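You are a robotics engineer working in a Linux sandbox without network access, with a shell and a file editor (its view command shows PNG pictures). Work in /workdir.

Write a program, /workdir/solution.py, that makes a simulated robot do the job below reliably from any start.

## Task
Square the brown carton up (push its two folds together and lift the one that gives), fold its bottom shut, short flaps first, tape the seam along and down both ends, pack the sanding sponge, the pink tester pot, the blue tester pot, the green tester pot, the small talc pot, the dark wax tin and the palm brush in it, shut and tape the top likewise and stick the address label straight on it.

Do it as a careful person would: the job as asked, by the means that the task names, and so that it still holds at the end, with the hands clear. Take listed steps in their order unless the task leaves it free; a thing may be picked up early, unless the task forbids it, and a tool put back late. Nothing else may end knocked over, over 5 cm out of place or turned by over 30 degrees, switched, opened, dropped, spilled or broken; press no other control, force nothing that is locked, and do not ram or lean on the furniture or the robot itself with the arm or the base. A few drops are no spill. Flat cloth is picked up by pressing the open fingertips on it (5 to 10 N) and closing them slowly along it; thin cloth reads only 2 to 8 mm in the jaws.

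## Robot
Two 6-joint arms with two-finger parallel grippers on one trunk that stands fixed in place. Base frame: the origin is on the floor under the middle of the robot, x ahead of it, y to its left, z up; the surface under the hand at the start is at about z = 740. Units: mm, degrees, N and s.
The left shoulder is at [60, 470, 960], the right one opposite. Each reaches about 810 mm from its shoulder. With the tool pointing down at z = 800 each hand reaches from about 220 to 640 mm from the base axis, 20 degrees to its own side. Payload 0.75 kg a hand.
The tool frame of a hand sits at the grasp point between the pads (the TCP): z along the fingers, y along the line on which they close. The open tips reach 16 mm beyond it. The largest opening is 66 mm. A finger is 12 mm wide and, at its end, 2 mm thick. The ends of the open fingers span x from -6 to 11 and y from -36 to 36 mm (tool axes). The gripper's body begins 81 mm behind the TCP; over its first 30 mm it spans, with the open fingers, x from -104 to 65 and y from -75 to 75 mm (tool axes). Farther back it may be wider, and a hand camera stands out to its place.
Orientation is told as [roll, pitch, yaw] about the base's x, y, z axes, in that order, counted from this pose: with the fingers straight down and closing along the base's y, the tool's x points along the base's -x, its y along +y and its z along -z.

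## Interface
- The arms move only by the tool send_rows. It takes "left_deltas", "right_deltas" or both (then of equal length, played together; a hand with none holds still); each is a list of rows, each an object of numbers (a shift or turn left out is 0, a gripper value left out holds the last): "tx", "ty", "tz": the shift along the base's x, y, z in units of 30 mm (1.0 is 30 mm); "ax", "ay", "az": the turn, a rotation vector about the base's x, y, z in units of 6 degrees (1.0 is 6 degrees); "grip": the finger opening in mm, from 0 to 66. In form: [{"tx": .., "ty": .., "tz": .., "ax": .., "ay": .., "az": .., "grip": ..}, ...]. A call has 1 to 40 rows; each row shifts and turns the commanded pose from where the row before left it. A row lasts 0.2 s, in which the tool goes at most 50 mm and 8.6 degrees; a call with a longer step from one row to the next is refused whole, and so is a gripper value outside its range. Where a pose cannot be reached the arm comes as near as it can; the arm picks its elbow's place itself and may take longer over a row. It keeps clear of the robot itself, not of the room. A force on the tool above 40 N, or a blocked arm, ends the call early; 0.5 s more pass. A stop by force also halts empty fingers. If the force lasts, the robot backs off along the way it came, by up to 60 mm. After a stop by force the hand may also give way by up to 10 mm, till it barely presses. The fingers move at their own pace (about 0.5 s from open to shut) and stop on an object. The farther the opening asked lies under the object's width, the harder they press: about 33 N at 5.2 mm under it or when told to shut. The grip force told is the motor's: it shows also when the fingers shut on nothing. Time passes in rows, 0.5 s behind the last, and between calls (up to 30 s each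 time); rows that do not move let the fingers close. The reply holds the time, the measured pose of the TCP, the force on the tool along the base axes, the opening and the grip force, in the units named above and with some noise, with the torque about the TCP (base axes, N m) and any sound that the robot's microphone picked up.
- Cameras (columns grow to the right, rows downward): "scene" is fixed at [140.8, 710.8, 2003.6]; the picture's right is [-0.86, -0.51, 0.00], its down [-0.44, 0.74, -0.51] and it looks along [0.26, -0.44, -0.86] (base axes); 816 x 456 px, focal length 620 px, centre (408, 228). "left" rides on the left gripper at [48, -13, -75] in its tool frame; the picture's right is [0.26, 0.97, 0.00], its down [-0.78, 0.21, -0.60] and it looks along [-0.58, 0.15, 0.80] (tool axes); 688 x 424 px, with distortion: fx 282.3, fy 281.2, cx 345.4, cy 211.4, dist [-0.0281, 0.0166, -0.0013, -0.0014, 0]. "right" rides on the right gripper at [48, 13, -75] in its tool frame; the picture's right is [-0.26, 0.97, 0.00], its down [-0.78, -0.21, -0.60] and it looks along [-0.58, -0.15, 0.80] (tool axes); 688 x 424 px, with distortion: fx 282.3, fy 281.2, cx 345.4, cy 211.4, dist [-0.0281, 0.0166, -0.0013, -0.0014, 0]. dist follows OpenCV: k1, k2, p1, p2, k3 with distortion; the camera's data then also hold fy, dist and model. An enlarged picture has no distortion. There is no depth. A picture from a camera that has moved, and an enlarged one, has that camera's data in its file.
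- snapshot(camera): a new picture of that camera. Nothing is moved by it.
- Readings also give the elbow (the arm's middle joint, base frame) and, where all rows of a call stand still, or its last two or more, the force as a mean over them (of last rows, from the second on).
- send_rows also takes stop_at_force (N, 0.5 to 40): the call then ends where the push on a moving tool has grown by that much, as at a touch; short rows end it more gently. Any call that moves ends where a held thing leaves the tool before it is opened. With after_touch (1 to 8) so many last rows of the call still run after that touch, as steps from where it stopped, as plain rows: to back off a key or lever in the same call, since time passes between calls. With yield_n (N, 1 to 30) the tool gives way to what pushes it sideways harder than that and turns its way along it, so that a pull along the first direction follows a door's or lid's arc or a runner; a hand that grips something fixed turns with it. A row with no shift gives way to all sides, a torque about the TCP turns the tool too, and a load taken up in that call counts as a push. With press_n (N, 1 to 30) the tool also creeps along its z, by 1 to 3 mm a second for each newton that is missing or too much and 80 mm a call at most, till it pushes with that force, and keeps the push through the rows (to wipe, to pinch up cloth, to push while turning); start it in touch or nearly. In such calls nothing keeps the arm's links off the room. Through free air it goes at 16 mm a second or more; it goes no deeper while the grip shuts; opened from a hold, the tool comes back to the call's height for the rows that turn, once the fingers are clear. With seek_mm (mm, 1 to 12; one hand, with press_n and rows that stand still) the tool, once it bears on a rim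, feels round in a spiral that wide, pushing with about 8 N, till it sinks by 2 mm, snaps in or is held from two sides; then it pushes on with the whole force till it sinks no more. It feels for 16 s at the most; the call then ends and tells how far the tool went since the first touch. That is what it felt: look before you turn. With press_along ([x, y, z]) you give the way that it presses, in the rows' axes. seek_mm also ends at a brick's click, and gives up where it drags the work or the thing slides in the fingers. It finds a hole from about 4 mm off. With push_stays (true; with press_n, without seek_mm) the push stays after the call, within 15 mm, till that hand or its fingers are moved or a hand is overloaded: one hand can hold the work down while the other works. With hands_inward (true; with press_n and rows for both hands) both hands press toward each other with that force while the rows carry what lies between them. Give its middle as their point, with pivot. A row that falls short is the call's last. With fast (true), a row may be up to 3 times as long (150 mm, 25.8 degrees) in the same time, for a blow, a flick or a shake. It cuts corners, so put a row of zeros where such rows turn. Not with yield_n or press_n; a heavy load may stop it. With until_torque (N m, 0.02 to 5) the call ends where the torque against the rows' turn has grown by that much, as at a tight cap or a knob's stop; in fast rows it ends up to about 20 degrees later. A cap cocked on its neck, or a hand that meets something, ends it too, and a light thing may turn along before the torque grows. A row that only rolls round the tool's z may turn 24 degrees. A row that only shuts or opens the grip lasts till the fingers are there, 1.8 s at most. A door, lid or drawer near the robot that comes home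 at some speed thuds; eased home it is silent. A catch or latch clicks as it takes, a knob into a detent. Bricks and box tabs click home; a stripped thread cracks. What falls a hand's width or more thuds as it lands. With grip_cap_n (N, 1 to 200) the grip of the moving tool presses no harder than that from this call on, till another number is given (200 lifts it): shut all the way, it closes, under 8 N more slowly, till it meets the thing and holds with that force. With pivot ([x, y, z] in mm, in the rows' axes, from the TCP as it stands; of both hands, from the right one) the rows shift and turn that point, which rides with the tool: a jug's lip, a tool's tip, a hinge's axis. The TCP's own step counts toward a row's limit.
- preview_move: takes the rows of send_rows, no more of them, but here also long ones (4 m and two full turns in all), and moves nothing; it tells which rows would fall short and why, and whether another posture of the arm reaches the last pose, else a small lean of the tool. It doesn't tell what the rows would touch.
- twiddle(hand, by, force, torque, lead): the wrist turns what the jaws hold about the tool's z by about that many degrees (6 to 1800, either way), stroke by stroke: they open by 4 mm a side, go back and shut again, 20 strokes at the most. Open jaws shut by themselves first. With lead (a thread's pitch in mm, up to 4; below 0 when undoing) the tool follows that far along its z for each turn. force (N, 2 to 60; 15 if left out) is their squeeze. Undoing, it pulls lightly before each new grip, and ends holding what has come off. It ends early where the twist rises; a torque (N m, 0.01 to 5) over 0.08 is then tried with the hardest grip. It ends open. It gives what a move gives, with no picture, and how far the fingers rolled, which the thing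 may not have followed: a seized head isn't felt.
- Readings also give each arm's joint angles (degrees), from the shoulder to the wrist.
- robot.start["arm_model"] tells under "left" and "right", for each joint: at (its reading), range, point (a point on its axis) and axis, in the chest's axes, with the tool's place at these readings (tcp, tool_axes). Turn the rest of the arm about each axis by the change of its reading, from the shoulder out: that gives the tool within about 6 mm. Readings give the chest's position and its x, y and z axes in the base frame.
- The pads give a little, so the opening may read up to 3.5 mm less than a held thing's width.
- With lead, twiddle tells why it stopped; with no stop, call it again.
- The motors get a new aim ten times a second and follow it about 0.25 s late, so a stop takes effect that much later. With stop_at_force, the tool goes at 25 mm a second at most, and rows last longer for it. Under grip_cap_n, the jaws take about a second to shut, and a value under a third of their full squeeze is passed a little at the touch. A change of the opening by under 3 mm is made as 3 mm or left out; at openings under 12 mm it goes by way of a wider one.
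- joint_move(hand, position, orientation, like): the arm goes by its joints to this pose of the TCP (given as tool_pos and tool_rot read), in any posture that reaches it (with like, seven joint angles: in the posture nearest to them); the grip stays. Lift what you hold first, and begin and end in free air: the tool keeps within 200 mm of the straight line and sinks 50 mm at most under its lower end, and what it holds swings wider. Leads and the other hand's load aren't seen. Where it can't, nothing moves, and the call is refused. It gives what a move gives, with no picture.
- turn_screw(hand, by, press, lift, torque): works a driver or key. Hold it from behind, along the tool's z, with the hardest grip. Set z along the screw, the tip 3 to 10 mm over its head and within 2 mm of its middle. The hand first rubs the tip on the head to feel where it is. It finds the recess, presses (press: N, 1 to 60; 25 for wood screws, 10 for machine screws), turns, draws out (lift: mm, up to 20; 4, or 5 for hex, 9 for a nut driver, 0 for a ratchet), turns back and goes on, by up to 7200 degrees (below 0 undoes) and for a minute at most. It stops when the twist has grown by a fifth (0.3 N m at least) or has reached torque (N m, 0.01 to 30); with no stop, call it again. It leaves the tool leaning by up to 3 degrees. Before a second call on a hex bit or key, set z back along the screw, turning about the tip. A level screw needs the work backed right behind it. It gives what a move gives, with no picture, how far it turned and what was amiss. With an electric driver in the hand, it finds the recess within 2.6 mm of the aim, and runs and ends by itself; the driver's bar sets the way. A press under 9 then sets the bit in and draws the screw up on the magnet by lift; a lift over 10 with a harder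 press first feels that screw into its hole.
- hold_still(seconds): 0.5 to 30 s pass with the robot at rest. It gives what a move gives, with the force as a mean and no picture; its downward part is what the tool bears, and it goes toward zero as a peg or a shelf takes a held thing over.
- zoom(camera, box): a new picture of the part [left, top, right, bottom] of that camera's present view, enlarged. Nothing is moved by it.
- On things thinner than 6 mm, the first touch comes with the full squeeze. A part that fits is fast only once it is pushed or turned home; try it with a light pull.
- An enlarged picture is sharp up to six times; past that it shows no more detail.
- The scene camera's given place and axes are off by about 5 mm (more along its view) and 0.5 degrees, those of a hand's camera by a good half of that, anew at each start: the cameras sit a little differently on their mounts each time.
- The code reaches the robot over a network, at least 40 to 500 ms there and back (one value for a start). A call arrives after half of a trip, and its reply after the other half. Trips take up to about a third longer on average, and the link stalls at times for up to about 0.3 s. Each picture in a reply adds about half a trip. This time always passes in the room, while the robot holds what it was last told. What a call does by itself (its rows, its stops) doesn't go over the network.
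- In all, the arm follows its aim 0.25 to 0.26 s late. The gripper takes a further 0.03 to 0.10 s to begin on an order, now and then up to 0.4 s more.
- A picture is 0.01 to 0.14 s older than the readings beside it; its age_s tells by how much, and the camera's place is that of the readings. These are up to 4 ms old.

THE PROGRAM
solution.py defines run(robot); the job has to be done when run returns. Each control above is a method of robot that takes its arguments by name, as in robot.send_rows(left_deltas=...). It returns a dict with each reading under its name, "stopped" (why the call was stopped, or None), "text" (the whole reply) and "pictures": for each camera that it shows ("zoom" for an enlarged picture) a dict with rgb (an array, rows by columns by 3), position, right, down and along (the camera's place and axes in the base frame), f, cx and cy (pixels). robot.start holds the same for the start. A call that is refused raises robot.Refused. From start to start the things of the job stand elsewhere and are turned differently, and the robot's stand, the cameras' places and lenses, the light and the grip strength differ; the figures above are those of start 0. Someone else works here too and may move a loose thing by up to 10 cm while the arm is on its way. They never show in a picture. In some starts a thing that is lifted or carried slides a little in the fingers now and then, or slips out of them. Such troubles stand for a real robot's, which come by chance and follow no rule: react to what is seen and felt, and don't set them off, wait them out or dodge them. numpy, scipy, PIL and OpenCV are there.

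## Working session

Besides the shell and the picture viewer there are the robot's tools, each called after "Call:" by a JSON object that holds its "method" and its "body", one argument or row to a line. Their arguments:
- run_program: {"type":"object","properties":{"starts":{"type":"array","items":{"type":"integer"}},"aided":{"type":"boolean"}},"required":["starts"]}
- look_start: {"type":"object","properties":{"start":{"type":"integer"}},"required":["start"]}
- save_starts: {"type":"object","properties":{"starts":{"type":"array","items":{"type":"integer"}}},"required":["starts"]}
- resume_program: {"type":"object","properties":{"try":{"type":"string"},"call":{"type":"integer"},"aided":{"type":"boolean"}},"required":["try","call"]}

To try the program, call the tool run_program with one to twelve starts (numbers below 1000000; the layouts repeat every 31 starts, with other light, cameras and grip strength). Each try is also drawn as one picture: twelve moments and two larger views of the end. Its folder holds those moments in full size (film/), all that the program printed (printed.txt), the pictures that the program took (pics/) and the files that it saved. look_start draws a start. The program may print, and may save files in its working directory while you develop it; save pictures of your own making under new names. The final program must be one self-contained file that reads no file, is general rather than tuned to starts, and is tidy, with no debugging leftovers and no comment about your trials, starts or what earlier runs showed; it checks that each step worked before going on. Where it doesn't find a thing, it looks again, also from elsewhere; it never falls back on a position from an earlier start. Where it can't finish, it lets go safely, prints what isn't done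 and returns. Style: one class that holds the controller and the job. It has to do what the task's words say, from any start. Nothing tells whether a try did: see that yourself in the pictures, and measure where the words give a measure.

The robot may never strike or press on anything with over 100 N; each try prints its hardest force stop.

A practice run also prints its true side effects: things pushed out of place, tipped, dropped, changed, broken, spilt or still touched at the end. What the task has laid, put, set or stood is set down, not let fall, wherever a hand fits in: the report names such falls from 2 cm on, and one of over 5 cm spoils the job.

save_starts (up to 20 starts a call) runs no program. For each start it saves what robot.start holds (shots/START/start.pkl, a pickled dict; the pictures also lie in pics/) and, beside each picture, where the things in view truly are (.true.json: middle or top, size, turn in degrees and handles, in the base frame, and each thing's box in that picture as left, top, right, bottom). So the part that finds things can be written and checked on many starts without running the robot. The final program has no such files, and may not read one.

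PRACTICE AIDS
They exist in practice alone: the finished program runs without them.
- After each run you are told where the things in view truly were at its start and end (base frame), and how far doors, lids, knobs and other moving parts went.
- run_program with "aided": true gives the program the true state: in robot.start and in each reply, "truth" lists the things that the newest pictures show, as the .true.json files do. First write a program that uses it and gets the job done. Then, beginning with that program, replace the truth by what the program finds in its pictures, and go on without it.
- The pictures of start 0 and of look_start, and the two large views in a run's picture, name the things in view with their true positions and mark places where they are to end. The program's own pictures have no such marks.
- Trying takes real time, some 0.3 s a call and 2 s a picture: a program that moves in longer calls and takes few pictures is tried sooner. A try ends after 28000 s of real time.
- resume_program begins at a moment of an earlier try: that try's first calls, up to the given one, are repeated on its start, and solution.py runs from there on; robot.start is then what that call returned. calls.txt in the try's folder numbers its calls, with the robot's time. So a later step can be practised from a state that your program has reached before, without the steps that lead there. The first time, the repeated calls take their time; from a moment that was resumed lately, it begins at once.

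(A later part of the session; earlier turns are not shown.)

```bash
cd /workdir; cat src/s_pack.py src/t_label.py; echo ------; cat dev/aid.py dev/gun.py dev/e.py; echo -----; cat dev/V.py dev/fake.py dev/mont.py dev/lay.py; echo ----; cat tmp/r.py
```

```text
    # ---- Packing ----

    def spread_flaps(self, rim, yaw, spot):
        """Takes the upright carton by its short flaps to a spot and bends all four flaps outward to a funnel."""
        def both(fold, at=spot, turned=-90.0, radius=50.0):
            return {hand: short_flap_grip(at, turned, hand, fold, -20, radius) for hand in HANDS}

        self.swing(both(-10, rim, yaw, 115), dict.fromkeys(HANDS, 56))
        self.move(both(-3, rim, yaw), step=12)
        self.settle(*HANDS, tries=1)
        self.grip(left=0, right=0); self.see('held')
        self.move(*(both(-3, rim + (spot - rim) * share + 5 * EZ, yaw + (-90 - yaw) * share) for share in (0, 0.5, 1)), both(-3), step=15)
        self.move(both(-25), both(-50), step=10, rest=15); self.see('bent')
        self.move(both(-24), step=10)
        self.grip(left=30, right=30)
        self.move(both(-24, radius=120), step=20); self.see('short')
        u, v = level_axes(-90.0)

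        def push(fold, off=4.0, lift=0.0):
            return {hand: (on_flap(spot - SIDE[hand] * HALF_WIDTH * v + lift * EZ, -SIDE[hand] * v, fold, 62, off),
                           tilted(SIDE[hand] * u, v, 35, 0, -1)) for hand in HANDS}

        self.swing(push(0, 12, 70), dict.fromkeys(HANDS, 0))
        self.move(push(0, 12), step=15)
        self.settle(*HANDS); self.see('in')
        self.move(push(15), push(35), push(55), step=8, rest=15); self.see('bent')
        self.move(push(35), push(15), push(10, 4, 90), step=15); self.see('long')

    def ease(self, hand, poses):
        """How well an arm takes these poses: the least of its joints' margins and its clearance."""
        q = postures(hand, poses[0])[0]
        least = np.inf
        for pose in poses:
            q = inverse(hand, pose, q)
            least = min(least, margin(q) + 10, 1.5 * (q[2] - 32), self.clearance({hand: q}, "table"))
        return least

    def grasp_for(self, name, foot, yaw, others):
        """The left hand's best pose on one of the goods, given the middles and radii of those around."""
        good = GOODS[name]

        def worth(turned, lean):
            tip = foot + (good.height - BITE) * EZ + heading(turned) * (0 if yaw is None else SPONGE_OFFSET)
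            frame = tilted(heading(turned), heading(turned + 90), lean, 0, 1)
            fingers = [tip + side * 36 * frame[:, 1] for side in (-1, 1)]
            room = min((norm((finger - middle)[:2]) - radius for finger in fingers for middle, radius in others), default=50)
            ease = self.ease("left", [backed((tip + 40 * EZ, frame), 60), (tip, frame)])
            return 0.5 * min(ease, 50) + min(room, 25) - 0.5 * abs(lean - good.lean) + 3 * min(ease - 20, 0), (tip, frame)

        turns = np.arange(0, 360, 15) if yaw is None else (yaw, yaw + 180)
        return max((worth(turned, good.lean + more) for turned in turns for more in (0, -10, 10, -20, 20)), key=lambda pair: pair[0])[1]

    def pick(self, name):
        """Lifts one of the goods with the left hand; gives its foot as seen from the fingertips."""
        foot, yaw, others = self.find_good(name)
        grasp = self.grasp_for(name, foot, yaw, others)
        self.swing({"left": backed(shifted(grasp, 40 * EZ), 60)}, {"left": 66})
        self.move({"left": shifted(grasp, 32 * EZ)})
        self.settle("left")
        self.move({"left": grasp}, step=10)
        self.settle("left", tries=1)
        self.grip(18, left=0)
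        tip, tool = self.pose("left")
        self.shift(left=110 * EZ); self.rep(name, 'left')
        hold = tool.T @ (foot - tip) * [1, 0, 1]
        self.carried["left"] = [np.array([[*(hold + tool.T @ EZ * GOODS[name].height / 2), 36.0 if yaw is None else 54.0]])]
        return hold

    def put_in(self, name, hold, rim, yaw):
        good = GOODS[name]
        u, v = level_axes(yaw)
        camera, across = level_axes(yaw + good.camera)
        inward = across * (-1 if (good.place[0] * u + good.place[1] * v) @ across > 0 else 1)
        frame = tilted(camera, inward, good.lean, good.tilt, 1)

        def at(place, height):
            foot = at_height(rim + place[0] * u + place[1] * v, FLOOR + good.width / 2 * cos_sin(good.tilt)[1] + height)
            return {"left": (foot - frame @ hold, frame)}

        entry = at(good.entry, 110)["left"]
        homeward = unit(at_height(SHOULDER["left"] - rim, 0))
        above = {"left": (at_height(entry[0], 1000), turn(np.cross(EZ, homeward) * 15) @ frame)}
        self.swing(above)
        self.move(at(good.entry, 110), at(good.entry, 60), step=18)
        self.settle("left", tries=1)
        self.move(at(good.entry, 7), step=10)
        self.move(at(good.place, 6), at(good.place, 1), step=6)
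        self.grip(left=good.width + 8)
        self.carried["left"] = []
        self.move({"left": backed(at(good.place, 4)["left"], 30)}, step=8)
        self.move(at(good.entry, 110), above, step=18)

    def gather(self, rim, yaw):
        """Pushes the tall goods together in the carton's middle with the open fingers."""
        u, v = level_axes(yaw)

        def at(along, z, lean):
            return {"left": (at_height(rim + along * u, z), tilted(u, v, lean, 0, -1))}

        self.swing(at(-10, 990, -15), {"left": 58})
        self.move(at(-30, 890, 0), at(-80, 825, 24), step=18)
        self.settle("left", tries=1)
        self.move(at(-84, 768, 26), at(-46, 768, 8), at(-56, 775, 12), step=7)
        self.move(at(-45, 830, 5), at(-30, 890, 0), at(-10, 990, -15), step=18)

    # ---- Labelling ----

    def peel_label(self, middle, yaw):
        """Takes the label by the end that overhangs its feeder and draws it off; yaw points from that end to the other."""
        ahead = heading(yaw)
        nip = middle - (LABEL_HALF - 11) * ahead
        grasp = label_grip(nip, yaw, 25)
        self.swing({"right": shifted(backed(grasp, 60), 30 * EZ)}, {"right": 30}, posture=1)
        self.move({"right": shifted(grasp, -30 * ahead)})
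        self.settle("right"); self.see('before', nip, 90)
        self.move({"right": grasp}, step=6)
        self.settle("right", tries=1)
        self.grip(right=0); self.see('held', nip, 90); self.shot('right')
        self.move({"right": label_grip(nip - 40 * ahead + 12 * EZ, yaw, 25)}, step=5); self.see('40', nip, 120)
        self.move({"right": label_grip(nip - 110 * ahead + 40 * EZ, yaw, 20)}, step=5); self.see('110', nip, 140)
        self.move({"right": label_grip(nip - 120 * ahead + 130 * EZ, yaw, 20)}, step=15); self.see('up', nip - 70 * ahead + 100 * EZ, 140); self.shot('right')

    def stick_label(self, top, yaw):
        """Lays the label, free end first, along yaw on the carton's top, lets go and rubs it down."""
        ahead, across = level_axes(yaw)

        def nip(along, up, pitch=20):
            return {"right": label_grip(top + along * ahead + up * EZ, yaw, pitch)}

        def rub(along, aside=0.0, up=0.0, force=0.0):
            return {"left": (top + along * ahead + aside * across + up * EZ, tilted(ahead, across, 30, 0, 1), -force * EZ)}

        self.swing(nip(-30, 130), posture=1)
        self.swing(rub(110, 0, 120), {"left": 0})
        self.move(nip(-30, 75), step=15)
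        self.settle("right"); self.see('above', top, 150)
        self.move(nip(-32, 50), nip(-38, 30), step=6); self.see('30', top, 150)
        self.move(nip(-43, 14), step=6); self.see('14', top, 150)
        self.move(rub(30, 0, 25), step=15)
        self.settle("left")
        self.move(rub(30), rub(30, force=10), rub(50, force=10), rub(5, force=10), step=6, rest=2); self.see('pressed', top, 150); self.shot('left')
        self.grip(right=12); self.see('open', top, 150); self.shot('left')
        self.move(nip(-75, 10), step=4); self.see('back', top, 150); self.shot('left')
        self.move(nip(-120, 80))
        self.move(rub(-52, force=10), step=6); self.see('rubbed', top, 150); self.shot('left')
        self.move(rub(-52), rub(-20, 0, 60), rub(100, 0, 140)); self.see('done', top, 150); self.shot('left')
------

import pickle,time
np.set_printoptions(precision=1,suppress=True,linewidth=200)
cs=cos_sin
def watchdog(sec=900):
    import threading,os,sys
    def die(): print('WATCHDOG'); sys.stdout.flush(); os._exit(3)
    t=threading.Timer(sec,die); t.daemon=True; t.start()
def truebox(T):
    """box frame from truth parts: centre, R=[U,V(top),N], theta, flap angles"""
    th=90.
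    for k,g in (('left',0),('right',0),('back',1)):
        t=T.get(f'brown carton {k} wall')
        if t: th=180-t['now'] if g else t['now']
    c,s=cs(th); e=np.array([c,0,s]); V=EY; m=e*85
    W={'front':(np.zeros(3),EZ),'back':(e*170,-EZ),'left':(-120*EX+m,np.array([s,0,-c])),'right':(120*EX+m,-np.array([s,0,-c]))}
    A=[];B=[];fl={}
    for k,(p,n) in W.items():
        t=T.get('brown carton' if k=='front' else f'brown carton {k} wall')
        if t: A.append(p-n*1.8-m); B.append(t['centre'])
        for e2,sg in (('bottom',-1),('top',1)):
            t=T.get(f'brown carton {k} {e2} flap')
            if t:
                h=p+V*sg*(55.5 if k in('front','back') else 52); a,b=cs(t['now']); d=V*sg*a+n*b; o=V*sg*b-n*a
                A+=[h+d*42.5+o*1.8-m,h-m]; B+=[t['centre'],t['pivot']]; fl[k[0]+e2[0]]=t['now']
    if len(A)<3: return None
    A=np.array(A);B=np.array(B,float)
    R=Rotation.align_vectors(B-B.mean(0),A-A.mean(0))[0].as_matrix(); p=B.mean(0)-R@A.mean(0)
    return p,R,th,fl,np.abs(A@R.T+p-B).max()
class Dev(CartonPacker):
    def __init__(s,robot,sec=900):
        watchdog(sec); s.truth={}; s.fresh={}; s.note(robot.start); s.scn=robot.start.get('pictures',{}).get('scene')
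        if 'left_tool_pos' not in robot.start: robot.start=robot.send_rows(left_deltas=[{}])
        for k in('snapshot','zoom'): setattr(robot,k,(lambda f:lambda **a:(lambda r:(s.note(r),r)[1])(f(**a)))(getattr(robot,k)))
        super().__init__(robot); s.c=np.array([400,20,850.])
    def log(s,*a): print(*a)
    def note(s,r): s.fresh={t['name']:t for t in r.get('truth',[])}; s.truth.update(s.fresh)
    def follow(s,steps,*a,**k):
        for h in steps[0]:
            m=min(steps,key=lambda e:margin(e[h][0]))[h][0]
            if margin(m)<0: print('  !! limit',h,m)
        r=super().follow(steps,*a,**k)
        for l in s.reading.get('text','').split('\n'):
            if l.startswith('heard'): print('  ~',s.reading['time_s'],l)
        if not r and 'stop_at_force' not in k: print('  !! stopped',s.reading['time_s'],s.reading['stopped'][:110])
        return r
    def shot(s,c):
        r=s.robot.snapshot(camera=c); s.note(r)
        if c=='scene': s.scn=r['pictures']['scene']
        return r['pictures'][c]
    def zoom_at(s,P,half):
        if s.scn is None: s.shot('scene')
        cam=s.scn; H,W=456,816; d=np.asarray(P,float)-cam['position']; z=d@cam['along']
        u=cam['cx']+cam['f']*(d@cam['right'])/z; v=cam['cy']+cam['f']*(d@cam['down'])/z
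        hh=min(half*cam['f']/z,H/2); hw=hh*W/H; u=np.clip(u,hw,W-hw); v=np.clip(v,hh,H-hh)
        r=s.robot.zoom(camera='scene',box=[int(max(0,u-hw)),int(max(0,v-hh)),int(min(W,u+hw)),int(min(H,v+hh))]); s.note(r); return r['pictures']['zoom']
    def see(x,tag='',P=None,half=260,cam=None):
        x.shot(cam) if cam else x.zoom_at(x.c if P is None else P,half)
        b=truebox(x.fresh); g=x.fresh.get('red tape gun'); g='gun %s y%s t%s'%(g['centre'],g['yaw'],g['tilt']) if g else ''
        if b is None: print(' >>',tag,'no box',g); return
        p,R,th,fl,e=b; x.c,x.R,x.th=p,R,th
        k=np.argmax(np.abs(R[2])); u=R[:,0]; x.u=unit(u*[1,1,0])
        print(' >>',tag,p.round(),'yaw %.0f'%bearing(u),'UVN'[k]+'+-'[int(R[2,k]<0)],'tilt %.0f'%np.degrees(np.arccos(min(1,abs(R[2,k])))),'th %.0f'%th,' '.join(f'{k}{v:.0f}' for k,v in fl.items()),g)
    def rep(s,tag,*hs):
        print(tag,'t',s.reading['time_s'],*[f"{h[0]} {s.pose(h)[0]} err {s.pose(h)[0]-s.planned(h)[0]} F {s.reading[h+'_contact_force']} gap {s.gap(h)}" for h in hs or HANDS])
def standing(x,H): return at_height(x.c,H), wrap(bearing(x.u)+60,180)-60
def block(x,half): x.blocks['carton']=(x.c.copy(),about_z(bearing(x.u)),np.array(half,float))
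def find_good(x,name):
    T=x.truth; t=T[name]; foot=at_height(t['centre'],TABLE)
    return foot,(t['yaw'] if 'sponge' in name else None),[(np.array(T[k]['centre']),45 if 'sponge' in k else GOODS[k].width/2) for k in GOODS if k!=name and k in T]
Dev.find_good=find_good
def contents(x):
    u,v=level_axes(wrap(bearing(x.u)+90,180)-90)
    print('   ',*[f"{k.split()[0]}({(t['centre']-x.c)@u:.0f},{(t['centre']-x.c)@v:.0f},{t['centre'][2]:.0f} t{t['tilt']}"+(f" y{t['yaw']}" if 'sponge' in k else '')+')' for k,t in x.truth.items() if k in GOODS and norm(t['centre']-x.c)<170])
class GunDev(Dev):
    def look(x,tag,P=None,half=200,cam=None):
        x.shot(cam) if cam else x.zoom_at(x.c+EZ*60 if P is None else P,half); t=x.fresh.get('red tape gun',{})
        tip,R=x.pose('right'); G=R@x.gun_hold[1].T; P=tip-G@x.gun_hold[0]; b=truebox(x.fresh)
        u,v=level_axes(x.yaw); B=np.column_stack([u,v,EZ]); tp,Rp=x.planned('right'); Pp=tp-Rp@x.gun_hold[1].T@x.gun_hold[0]
        print(tag,'t',x.reading['time_s'],'roller',(P-x.top)@B,'err',(P-Pp)@B,'F',(x.reading['right_contact_force']@B).round(),
              *(['c',G.T@(np.array(t['centre'])-P)] if t else []),*([b[0].round(),*[round(v) for k,v in b[3].items() if k in('fb','bb','ft','bt')]] if b else []))
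        return t,G
    def gauge_gun(x,top,yaw):
        t,G=x.look('gauge',top+heading(yaw)*175+EZ*50); tip,R=x.pose('right')
        if t:
            G2=G@about_y(t['tilt']-np.degrees(np.arccos(G[2,2]))); P2=np.array(t['centre'])-G2@[-141,50,0]
            x.hold_gun((G2.T@(tip-P2),G2.T@R))
def run(robot):
    x=GunDev(robot,1500); x.blocks['back']=(np.array([900.,0,740]),np.eye(3),np.array([400,900,290.]))
    x.park(*HANDS); p=x.find_flat_carton(); print('flat',p)
    t0=time.process_time(); V=x.calibrate(p); print(V is not None,time.process_time()-t0,x.reading['time_s']); more=[]
    for h,eye,tg in (('left',(340,330,1100),(420,300,740)),('left',(340,500,1100),(420,480,740)),('right',(340,-300,1080),(450,-320,760))):
        x.swing({h:viewing(h,np.array(eye,float),np.array(tg,float),-EX)}); more.append(x.shoot(h))
    x.park(*HANDS); more.append(x.shoot('scene',np.array([420,380,740.]),280)); more.append(x.shoot('scene',np.array([450,-330,760.]),200)); more.append(x.shoot('scene'))
    f=lambda s:(s.camera,tuple(s.view._replace(rgb=s.view.rgb.round().astype(np.uint8))),s.angles)
    pickle.dump(dict(shots=[f(s) for s in x.shots],more=[f(s) for s in more],errors=x.errors,truth=x.truth,p=p),open('d.pkl','wb'))
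-----
import glob,pickle,sys,json,time
exec(''.join(open(f).read() for f in sorted(glob.glob('src/[a-l]_*.py'))))
np.set_printoptions(precision=2,suppress=True,linewidth=200)
def draw(s,reach=3,scale=1):
    im=s.view.rgb.clip(0,255).astype(np.uint8).copy(); p=outline(s.view,s.solids)
    if len(p):
        for q in outline_pixels(s,p): cv2.circle(im,tuple(int(round(a)) for a in q),1,(255,0,0),-1)
        p,seen=find_edges(s,reach)
        if len(p):
            q=outline_pixels(s,p); q=q+p[:,3:]*(seen-(q*p[:,3:]).sum(1))[:,None]
            for a in q: cv2.circle(im,tuple(int(round(b)) for b in a),1,(0,255,0),-1)
    return im
def mont(ims,c=4,w=460,fn='tmp/m.png'):
    h=int(w*ims[0].shape[0]/ims[0].shape[1]); ims=[cv2.resize(i,(w,h),interpolation=cv2.INTER_AREA) for i in ims]
    while len(ims)%c: ims.append(ims[0]*0)
    cv2.imwrite(fn,np.vstack([np.hstack(ims[i:i+c]) for i in range(0,len(ims),c)])[...,::-1])
def truth(s):
    T={}
    for f in glob.glob(f'shots/{s}/pics/*.true.json'):
        for t in json.load(open(f))['things']: T[t['name']]=t
    return T
def flat_truth(T):
    i=T['brown carton inside']; u,v=level_axes(i['yaw']); c=np.array(i['top'])+49.5*v+85*u; return np.array([c[0],c[1],i['yaw']])
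import os; os.path.exists('tmp/m.png') and os.remove('tmp/m.png')
def load(run,S):
    d=pickle.load(open(glob.glob(f'runs/{run}_start{S}/d.pkl')[0],'rb'))
    for k in('shots','more'): d[k]=[Shot(c,View(v[0].astype(np.float32),*v[1:]),a) for c,v,a in d[k]]
    d['views']=[corrected(s,d['errors'][s.camera]) for s in d['shots']+d['more']]
    return d
def blotted(d):
    return [v if s.camera=='scene' else corrected(s._replace(view=blot_fingers(s.view,*forward(s.camera,s.angles),66)),d['errors'][s.camera]) for s,v in zip(d['shots']+d['more'],d['views'])]
"""dry run: kinematic fake robot, prints joint-limit warnings"""
import sys; sys.path.insert(0,'dev')
src=open('solution.py').read(); G={}; exec(src,G); globals().update(G)
class Fake:
    def __init__(s,truth):
        s.q={'left':np.array([20,-5,91,0,94,20.]),'right':np.array([59,55,22,0,104,59.])}; s.cmd={h:forward(h,s.q[h]) for h in HANDS}; s.g=dict.fromkeys(HANDS,66); s.t=0; s.n=0; s.truth=truth; s.start=s.r()
    def r(s,st=None):
        d=dict(text='',time_s=round(s.t,1),stopped=st,truth=s.truth)
        for h in HANDS:
            q=s.q[h]; p,R=forward(h,q); d[h+'_tool_pos']=p-R[:,2]*16; d[h+'_tool_rot']=Rotation.from_matrix(R@DOWN).as_euler('xyz',degrees=True); d[h+'_joint angles']=np.insert(q,2,0); d[h+'_finger_gap']=s.g[h]; d[h+'_contact_force']=[0,0,0]; d[h+'_wrist_torque']=[0,0,0]; d[h+'_gripper_force']=30
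        return d
    def send_rows(s,**k):
        s.n+=1; assert s.n<5000
        for h in HANDS:
            for r in k.get(h+'_deltas',[]):
                p,R=s.cmd[h]; R2=turn([6*r.get(a,0) for a in('ax','ay','az')])@R; p=p-R[:,2]*16+np.array([30*r.get(a,0) for a in('tx','ty','tz')])+R2[:,2]*16; s.cmd[h]=(p,R2); s.q[h]=inverse(h,s.cmd[h],s.q[h]+SAG)-SAG; s.g[h]=max(3,r.get('grip',s.g[h]))
        s.t+=.5+.2*len(k.get('left_deltas') or k.get('right_deltas')); return s.r()
    def hold_still(s,seconds): return s.r()
import sys
from PIL import Image, ImageDraw
def mont(files,out,cols=2,w=None):
    ims=[Image.open(f).convert('RGB') for f in files]
    if w: ims=[i.resize((w,int(i.height*w/i.width)),Image.LANCZOS) for i in ims]
    W=max(i.width for i in ims); H=max(i.height for i in ims)
    rows=(len(ims)+cols-1)//cols
    M=Image.new('RGB',(W*cols,H*rows))
    d=ImageDraw.Draw(M)
    for k,i in enumerate(ims):
        M.paste(i,((k%cols)*W,(k//cols)*H)); 
        d.rectangle([(k%cols)*W,(k//cols)*H,(k%cols)*W+100,(k//cols)*H+12],fill=(0,0,0))
        d.text(((k%cols)*W+2,(k//cols)*H),files[k].split('/')[-1],fill=(255,255,0))
    M.save(out)
if __name__=='__main__':
    a=sys.argv[1:]; cols=2; w=None
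    while a[0].startswith('-'):
        if a[0]=='-c': cols=int(a[1])
        if a[0]=='-w': w=int(a[1])
        a=a[2:]
    mont(a,'/workdir/tmp/m.png',cols,w)
import sys; sys.path.insert(0,'dev')
from an2 import *
S=0.33
ims=[]
for s in range(20):
    T=truth(s); im=np.full((230,450,3),255,np.uint8)
    px=lambda p:(int((700-p[1])*S),int((800-p[0])*S))
    def poly(P,col,t=1): cv2.polylines(im,[np.array([px(p) for p in P])],True,col,t)
    i=T['brown carton inside']; a=np.radians(i['yaw']); u=np.array([np.cos(a),np.sin(a)]); v=np.array([-u[1],u[0]])
    c=np.array(i['top'][:2])+49.5*v; L=np.array(T['address label']['centre'][:2])
    poly([c+u*a+v*b for a,b in ((-120,-141),(290,-141),(290,141),(-120,141))],(30,100,180))
    poly([c+u*a+v*b for a,b in ((-120,-56),(290,-56),(290,56),(-120,56))],(30,100,180))
    poly([L+d for d in ((-57,-38),(57,-38),(57,38),(-57,38))],(0,0,0))
    cv2.circle(im,px(L+(-41,140)),int(58*S),(0,120,255),1); poly([L+(-215,114),L+(-90,114)],(0,0,255),5); cv2.circle(im,px(L+(77,93)),5,(0,0,0),1)
    poly([(L[0]-290,700),(L[0]-290,-660)],(120,120,120)); poly([(165,700),(165,-660)],(0,0,0),2)
    poly([(L[0]+100,L[1]+490),(L[0]+100,L[1]+900)],(0,160,0))
    for p in ((60,470),(60,-470)): cv2.circle(im,px(p),int(600*S),(220,220,220),1)
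    n=0
    for k,t in T.items():
        if any(w in k for w in('pot','tin','brush','sponge')):
            n+=1
            p=np.array(t['centre'][:2])
            if 'sponge' in k:
                a=np.radians(t['yaw']); e=np.array([np.cos(a),np.sin(a)]); f=np.array([-e[1],e[0]])
                poly([p+e*a+f*b for a,b in ((-45,-25),(45,-25),(45,25),(-45,25))],(90,90,90),2)
            else: cv2.circle(im,px(p),int(t['size'][0]/2*S),(200,0,200),-1)
    cv2.putText(im,f"{s} n={n} c={c.round()}",(2,12),0,0.4,(0,0,0),1); cv2.rectangle(im,(0,0),(449,229),(0,0,0),1)
    ims.append(im)
cv2.imwrite('tmp/m.png',np.vstack([np.hstack(ims[i:i+4]) for i in range(0,20,4)]))
----
import sys; sys.path.insert(0,'dev')
from an2 import truth
exec(open('src/a_geometry.py').read()); exec(open('src/b_poses.py').read())
def ev(L,c,yaw,H,lam,depth,hold):
    u,v=level_axes(yaw); top=at_height(c,H); place,frame=hold
    box=(at_height(c,760),about_z(yaw),np.array([123,88,200.]))
    G=at_height(L,765)+[86,95,0]
    pts=G+GUN_BALLS[:,:3]*[1,1,0]; r=np.array([20,25,56,12,12]); g=(block_distance(pts,box)-r).min()
    cor=np.array([c+a*123*u+b*88*v for a in(-1,0,1) for b in(-1,0,1)])
    leaf=(np.array([L[0]+300,L[1]+770,800]),np.eye(3),np.array([200,400,400.])); sill=(np.array([L[0]+430,0,740]),np.eye(3),np.array([200,900,70.])); win=(np.array([L[0]+520,0,740]),np.eye(3),np.array([200,900,700.]))
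    feed=(np.array([L[0]+50,L[1],740]),np.eye(3),np.array([70,65,78.]))
    room=min(g,*(block_distance(at_height(p,760)[None],b)[0] for p in cor for b in (leaf,sill,feed)),c[0]-(L[0]-265)-80)
    if room<10: return None
    carried=[np.column_stack([(GUN_BALLS[:,:3]-place)@frame,GUN_BALLS[:,3]])]
    el=[];cl=[];mg=[]
    for a,z,l in ((150,-50,4),(120,25,4),(-135,12,50),(-136,-depth,lam)):
        F=gun_axes(-u,l); q=postures('right',(top+a*u+z*EZ+F@place,F@frame))[0]; el.append(q[2]); mg.append(margin(q))
        C,R=arm_balls('right',q,carried); cl.append(min((block_distance(C,b)-R).min() for b in (DECK,sill,win,feed)))
    le=[]
    for p in ((top-45*u,tilted(-u,v,20,0,1)),(top+60*v+10*u,tilted(-u,v,20,35,1))): q=postures('left',p)[0]; le.append(q[2]); mg.append(margin(q))
    return room,min(el),min(le),min(cl),min(mg)
for tl,X,lam,depth in ((40,-176,54,66),(50,-176,54,66)):
  hold=(np.array([X,33,-22.]),axes(np.array([np.sin(np.radians(tl)),0,-np.cos(np.radians(tl))]),EX)); print(tl,X)
  for s in range(20):
    L=np.array(truth(s)['address label']['centre']); best=None
    for x in range(340,561,20):
      for y in range(-180,101,20):
        for yaw in range(-60,-9,10):
            e=ev(L,np.array([x,y,0.]),yaw,858,lam,depth,hold)
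            if e:
                sc=min(e[0]-10,(e[1]-38)*1.5,(e[2]-38)*1.5,e[3]-5,e[4])
                if best is None or sc>best[0]: best=(sc,x,y,yaw,e)
    print(s,L[:2],best and (round(best[0]),*best[1:4],np.round(best[4])))
```

View /workdir/start0/pics/000_scene.png

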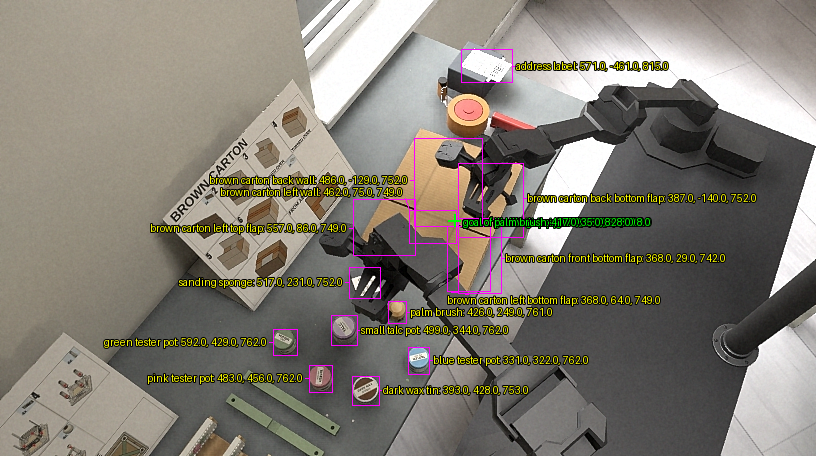

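```bash
cd /workdir; python3 dev/lay.py; ls runs | tail -12; cat runs/077_start9/printed.txt | tail -20; tail -3 runs/075_start9/calls.txt
```

```text
069_start9
070_start9
071_start9
072_start9
073_start9
074_start9
075_start9
076_start9
077_start1
077_start13
077_start6
077_start9
flat [425.4  68.6 -87.8]
calibration [419.9  60.2 -87.2  -1.   -6.2  -4.7  -0.4   0.4   0.    3.2  -0.3  -1.9  -0.2  -0.1  -0.    1.6   0.1   0.1  -4.5   2.2   0.2  -0.2   0.9   2.4  -0.2  -0.2   0.    0.4  -0.1  -0.    0.3   1.8   1.2] [0.5 0.5 0.4 0.5 0.6 0.5 0.5 0.5 0.3 0.5 0.4 0.4 0.5 0.4 0.5 0.5]
True 1.649511575 102.0
511 950.8 s send_rows
512 951.0 s zoom
513 951.2 s snapshot
```

View /workdir/tmp/m.png

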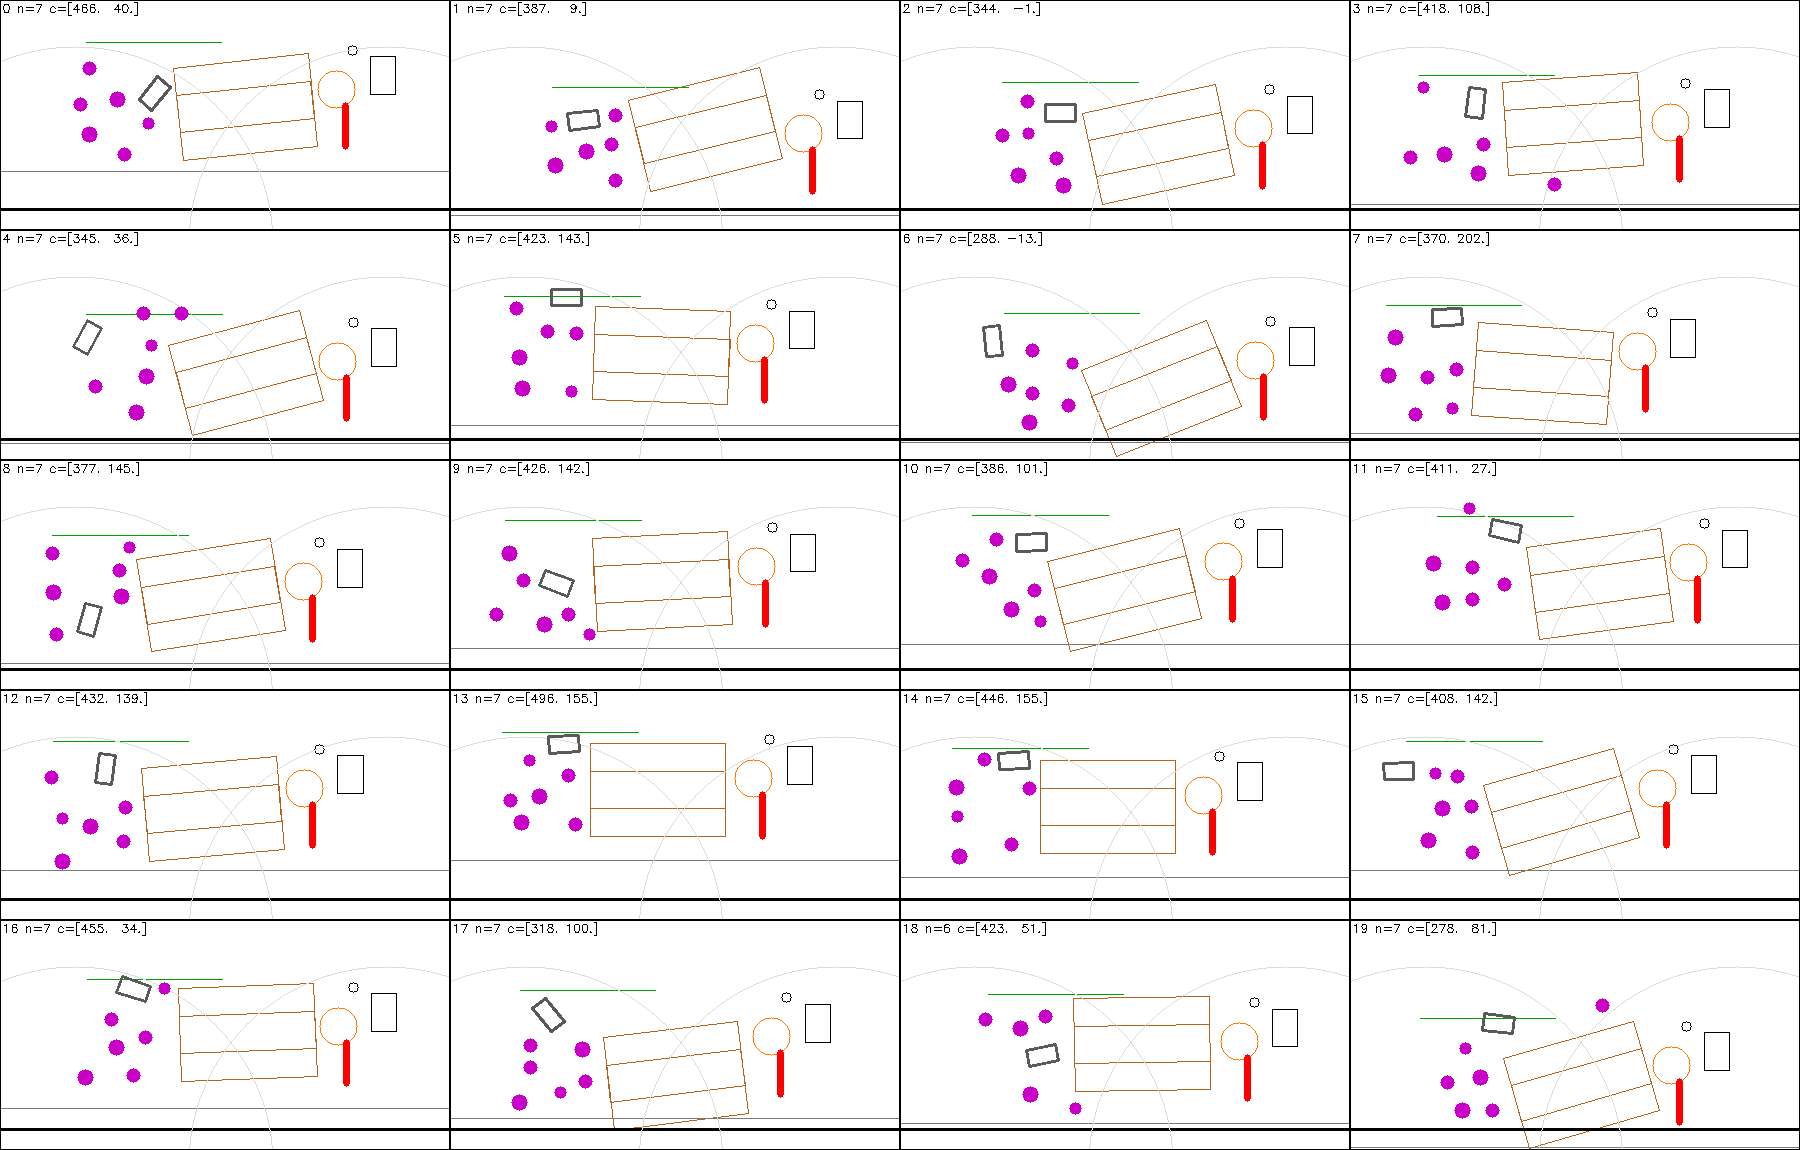

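```bash
cd /workdir; cat runs/*/printed.txt | grep -i "stop" | sed -E 's/[0-9.]+/N/g' | cut -c1-170 | sort | uniq -c | sort -rn | head -12; grep -l hands_inward dev/*.py; cat dev/sq.py | head -60; (timeout 500 python3 tmp/r.py > tmp/r.out 2>&1 &)
```

```text
     12   !! stopped N stopped in row N (right hand): the force on the tool passed its limit at N N (the readings are from after the
     11   !! stopped N stopped in row N (right hand): the arm was blocked (hand on the other arm); the commanded pose is now the mea
     10   !! stopped N stopped in row N (left hand): the force on the tool passed its limit at N N (the readings are from after the 
      6   !! stopped N stopped in row N (right hand): the force on the tool passed its limit at N N (the readings are from after th
      6   !! stopped N stopped in row N (right hand): the arm was blocked; the commanded pose is now the measured one
      5 stops so far: N, the hardest at N N
      5   !! stopped N stopped in row N (left hand): the held thing left the tool; the commanded pose is now the measured one
      4   !! stopped N stopped in row N (right hand): the arm was blocked (hand on something outside); the commanded pose is now the 
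      4   !! stopped N stopped in row N (left hand): the force on the tool passed its limit at N N (the readings are from after the
      3   !! stopped N stopped in row N (left hand): the arm was blocked (hand on something outside); the commanded pose is now the m
      2 N stopped in row N (left hand): the force on the tool passed its limit at N N (the readings are from after the stop); the commanded pose is now the measured one [[N, N, N
      2   !! stopped N stopped in row N (right hand): the arm was blocked (hand on something outside); the commanded pose is now the
def RY(tilt,d,sg):
    a,b=cs(tilt); return framey(-EZ*a+d*b,sg*d)
def RX(tilt,d,sg):
    a,b=cs(tilt); return frame(-EZ*a+d*b,sg*d)
def wall(x):
    f=x.fresh
    for k,g in (('left',lambda a:a),('right',lambda a:a),('back',lambda a:180-a)):
        if f'brown carton {k} wall' in f: return g(f[f'brown carton {k} wall']['now'])
def square(x,over=135,hold=0,V=-30):
    tip=lambda p,R,y=0: (p-R[:,2]*16-R[:,1]*y,R)
    tp=lambda h,y=0: x.pose(h)[0]+x.pose(h)[1]@[0,y,16]
    c,u,v=flatc(x)
    def RLf(t,roll): return RX(t,u,1)@rz(roll)
    RL=RLf(18,0); RR=RY(5,-u,1); Y=0
    tl=c-140*u+V*v; tr=c+308*u+V*v
    x.go(left=(*tip(tl+100*EZ,RL),0),right=(*tip(tr+100*EZ,RR,Y),0))
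    x.go(left=tip(tl+45*EZ,RL),right=tip(tr+45*EZ,RR,Y))
    x.fix({'left':tip(tl+40*EZ,RL),'right':tip(tr+40*EZ,RR,Y)})
    x.by(left=[0,0,-20],right=[0,0,-20],step=7)
    for h in HANDS:
        x.by(**{h:[0,0,-40]},step=4,stop_at_force=7)
    A=tp('left'); C=tp('right',Y); print(A,C); A=c-124*u+V*v+EZ*(A[2]-740); C=c+292*u+V*v+EZ*(C[2]-740)
    def sq(F,th,tl=(18,0),tr=5,lift=None,pad=2,sh=0,left=True,dz=0,**kw):
        ca,sa=cs(th); Cn=C+u*(170*(ca-1)+sh)+EZ*(dz+(170*sa if lift is None else lift)); An=A+u*sh
        d=unit(Cn-An)
        return x.go(left=loaded('left',*tip(An,RLf(*tl)),d*F,x.q('left')) if left is True else left,right=loaded('right',*tip(Cn,RY(tr,-u,1),Y),-d*F,x.q('right')),step=8,pad=pad)
    def show(tag):
        x.zoom_at('scene',c+100*u+[0,0,60],260)
        a=wall(x); b=x.fresh.get('brown carton',{})
        l,r=tp('left'),tp('right',Y)
        print(tag,'ang',a,b.get('centre'),b.get('tilt'),'L',np.array([(l-c)@u,(l-c)@v,l[2]]),'R',np.array([(r-c)@u,(r-c)@v,r[2]]),x.last['left_contact_force'][1],x.last['right_contact_force'][1:],(x.last.get('stopped') or '')[:60])
        return a
    sq(0,0); sq(8,0)
    for F in (12,15,18,22,25,28):
        sq(F,0,lift=25,pad=4)
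        if show(F)>4: break
    else: return
    for F,th,tl_,tr_,sh in ((14,14,(18,0),5,0),(10,22,(18,0),5,5),(7,35,(22,0),5,20),(5,50,(32,90),10,50),(4,70,(42,90),15,85),(4,90,(50,90),15,110)):
        sq(F,th,tl_,tr_,sh=sh)
        if th>40: show((F,th))
    sq(3,100,(50,90),15,sh=110,dz=-12); show(100)
    x.by(left=-u*60+EZ*30,step=10); show('left off')
    x.by(left=-u*110+EZ*100)
    for th in (110,120,over):
        sq(1,th,tr=20,sh=110,left=None,dz=-15); show(th)
    if hold: x.r.hold_still(seconds=hold)
    for th in (120,105,90):
        sq(0,th,tr=20,sh=110,left=None,dz=-12); show(th)
    sq(0,80,tr=20,sh=110,left=None,dz=-12); show(80)
    x.by(right=u*50,step=6); show('free')
    x.r.hold_still(seconds=5); show('later')
```

```bash
cd /workdir; sleep 45; cat tmp/r.out; cat runs/062_start9/printed.txt | tail -32 | cut -c1-220
```

```text
40 -176
0 [ 571. -461.] (1, 480, -20, -40, array([40., 40., 44.,  6., 12.]))
1 [ 436. -512.] (-4, 360, -120, -50, array([33., 61., 41.,  1., 12.]))
2 [ 451. -512.] (0, 380, -100, -50, array([25., 53., 42.,  5., 13.]))
3 [ 471. -411.] (0, 420, -40, -40, array([11., 53., 64.,  5., 18.]))
4 [ 444. -463.] (0, 380, -80, -50, array([27., 40., 50.,  5., 11.]))
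5 [ 497. -366.] (0, 500, -40, -30, array([16., 38., 46.,  5., 15.]))
6 [ 447. -517.] (0, 380, -100, -50, array([21., 53., 42.,  5., 13.]))
7 [ 472. -310.] (0, 460, 20, -30, array([12., 41., 76.,  5., 20.]))
8 [ 472. -360.] (1, 480, -20, -40, array([16., 40., 44.,  6., 12.]))
9 [ 518. -369.] (-2, 440, 0, -30, array([20., 56., 78.,  3., 24.]))
10 [ 532. -421.] (0, 380, -100, -50, array([31., 53., 42.,  5., 13.]))
11 [ 530. -466.] (0, 380, -100, -50, array([35., 53., 42.,  5., 13.]))
12 [ 544. -362.] (0, 420, -20, -40, array([20., 42., 69.,  5., 12.]))
13 [ 572. -360.] (0, 420, -60, -40, array([15., 63., 58.,  5., 21.]))
14 [ 522. -360.] (0, 460, 0, -30, array([11., 48., 72.,  5., 24.]))
15 [ 544. -372.] (0, 420, -40, -40, array([14., 53., 64.,  5., 18.]))
16 [ 519. -465.] (0, 380, -100, -50, array([46., 53., 42.,  5., 13.]))
17 [ 487. -414.] (0, 420, -40, -40, array([17., 53., 64.,  5., 18.]))
18 [ 473. -468.] (0, 380, -100, -50, array([30., 53., 42.,  5., 13.]))
19 [ 401. -413.] (0, 420, -60, -40, array([24., 63., 58.,  5., 21.]))
50 -176
0 [ 571. -461.] (6, 440, -60, -40, array([54., 43., 50., 11., 15.]))
1 [ 436. -512.] (-2, 380, -140, -40, array([11., 77., 38.,  3., 13.]))
2 [ 451. -512.] (-2, 380, -140, -40, array([16., 77., 38.,  3., 13.]))
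3 [ 471. -411.] (3, 460, -80, -30, array([13., 50., 43., 11., 17.]))
4 [ 444. -463.] (5, 420, -100, -40, array([15., 63., 43., 11., 13.]))
5 [ 497. -366.] (-2, 420, 0, -30, array([18., 46., 82.,  3., 17.]))
6 [ 447. -517.] (-2, 380, -140, -40, array([17., 77., 38.,  3., 13.]))
7 [ 472. -310.] (-27, 380, 40, -20, array([ 16.,  29.,  94., -22.,   9.]))
8 [ 472. -360.] (0, 440, -20, -30, array([11., 43., 72.,  5., 22.]))
9 [ 518. -369.] (-2, 420, 0, -30, array([22., 46., 82.,  3., 17.]))
10 [ 532. -421.] (6, 420, -60, -40, array([24., 43., 58., 11., 15.]))
11 [ 530. -466.] (6, 440, -60, -40, array([39., 43., 50., 11., 15.]))
12 [ 544. -362.] (-2, 420, 0, -30, array([24., 46., 82.,  3., 17.]))
13 [ 572. -360.] (5, 420, -60, -40, array([15., 43., 58., 11., 15.]))
14 [ 522. -360.] (-2, 420, 0, -30, array([14., 46., 82.,  3., 17.]))
15 [ 544. -372.] (-2, 420, 0, -30, array([33., 46., 82.,  3., 17.]))
16 [ 519. -465.] (6, 440, -60, -40, array([28., 43., 50., 11., 15.]))
17 [ 487. -414.] (-2, 420, 0, -30, array([16., 46., 82.,  3., 17.]))
18 [ 473. -468.] (1, 420, -100, -40, array([11., 63., 43., 11., 13.]))
19 [ 401. -413.] (6, 420, -60, -40, array([24., 43., 58., 11., 15.]))
 >> start [427. -36. 880.] yaw -34 V- tilt 0 th 88 fb88 bb86 lb92 rb90 gun [591.0, -144.0, 1032.0] y-17.0 t92
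gauge t 222.7 roller [170.6  -2.3 -59.4] err [-0.9 -2.3 -9.4] F [ 9. 15. -2.] c [-135.7   51.6   -1.9] [427. -36. 881.] 88 85
  ~ 227.7 heard: rip
press [136. -54.]
  ~ 229.7 heard: rip
up [133.  -7.]
over [122.  25.]
above [117.  27.]
  ~ 236.6 heard: rip
landed [114.  15.]
  ~ 240.2 heard: rip, rip
50 t 240.2 roller [49.9 -2.9 11.4] err [-0.1 -2.9 -1.1] F [ 4.  9. 12.] c [-139.5   51.9    1.3] [426. -33. 881.] 90 90
  ~ 257.6 heard: rip, rip, rip, rip
  ~ 261.9 heard: rip
corner [-129.    7.] [-146.   -4.]
past [-145.   -2.]
past [-151.   -2.]
past [-158.   -3.]
past [-164.   -3.]
below [-142.  -10.]
  ~ 279.2 heard: rip
down t 279.2 roller [-142.4    3.8  -58.6] err [11.9  3.8  8.6] F [-4. -0.  1.] c [-135.2   54.9   -1. ] [427. -31. 881.] 90 90
  ~ 287.1 heard: snap
off t 287.1 roller [-200.9    1.4   51.2] err [3.4 1.4 1.2] F [-2.  4. -8.] c [-139.9   54.8    0.7] [427. -31. 881.] 90 90
True ['rip', 'rip', 'rip', 'rip', 'rip', 'rip', 'rip', 'rip', 'rip', 'rip', 'rip', 'snap']
```

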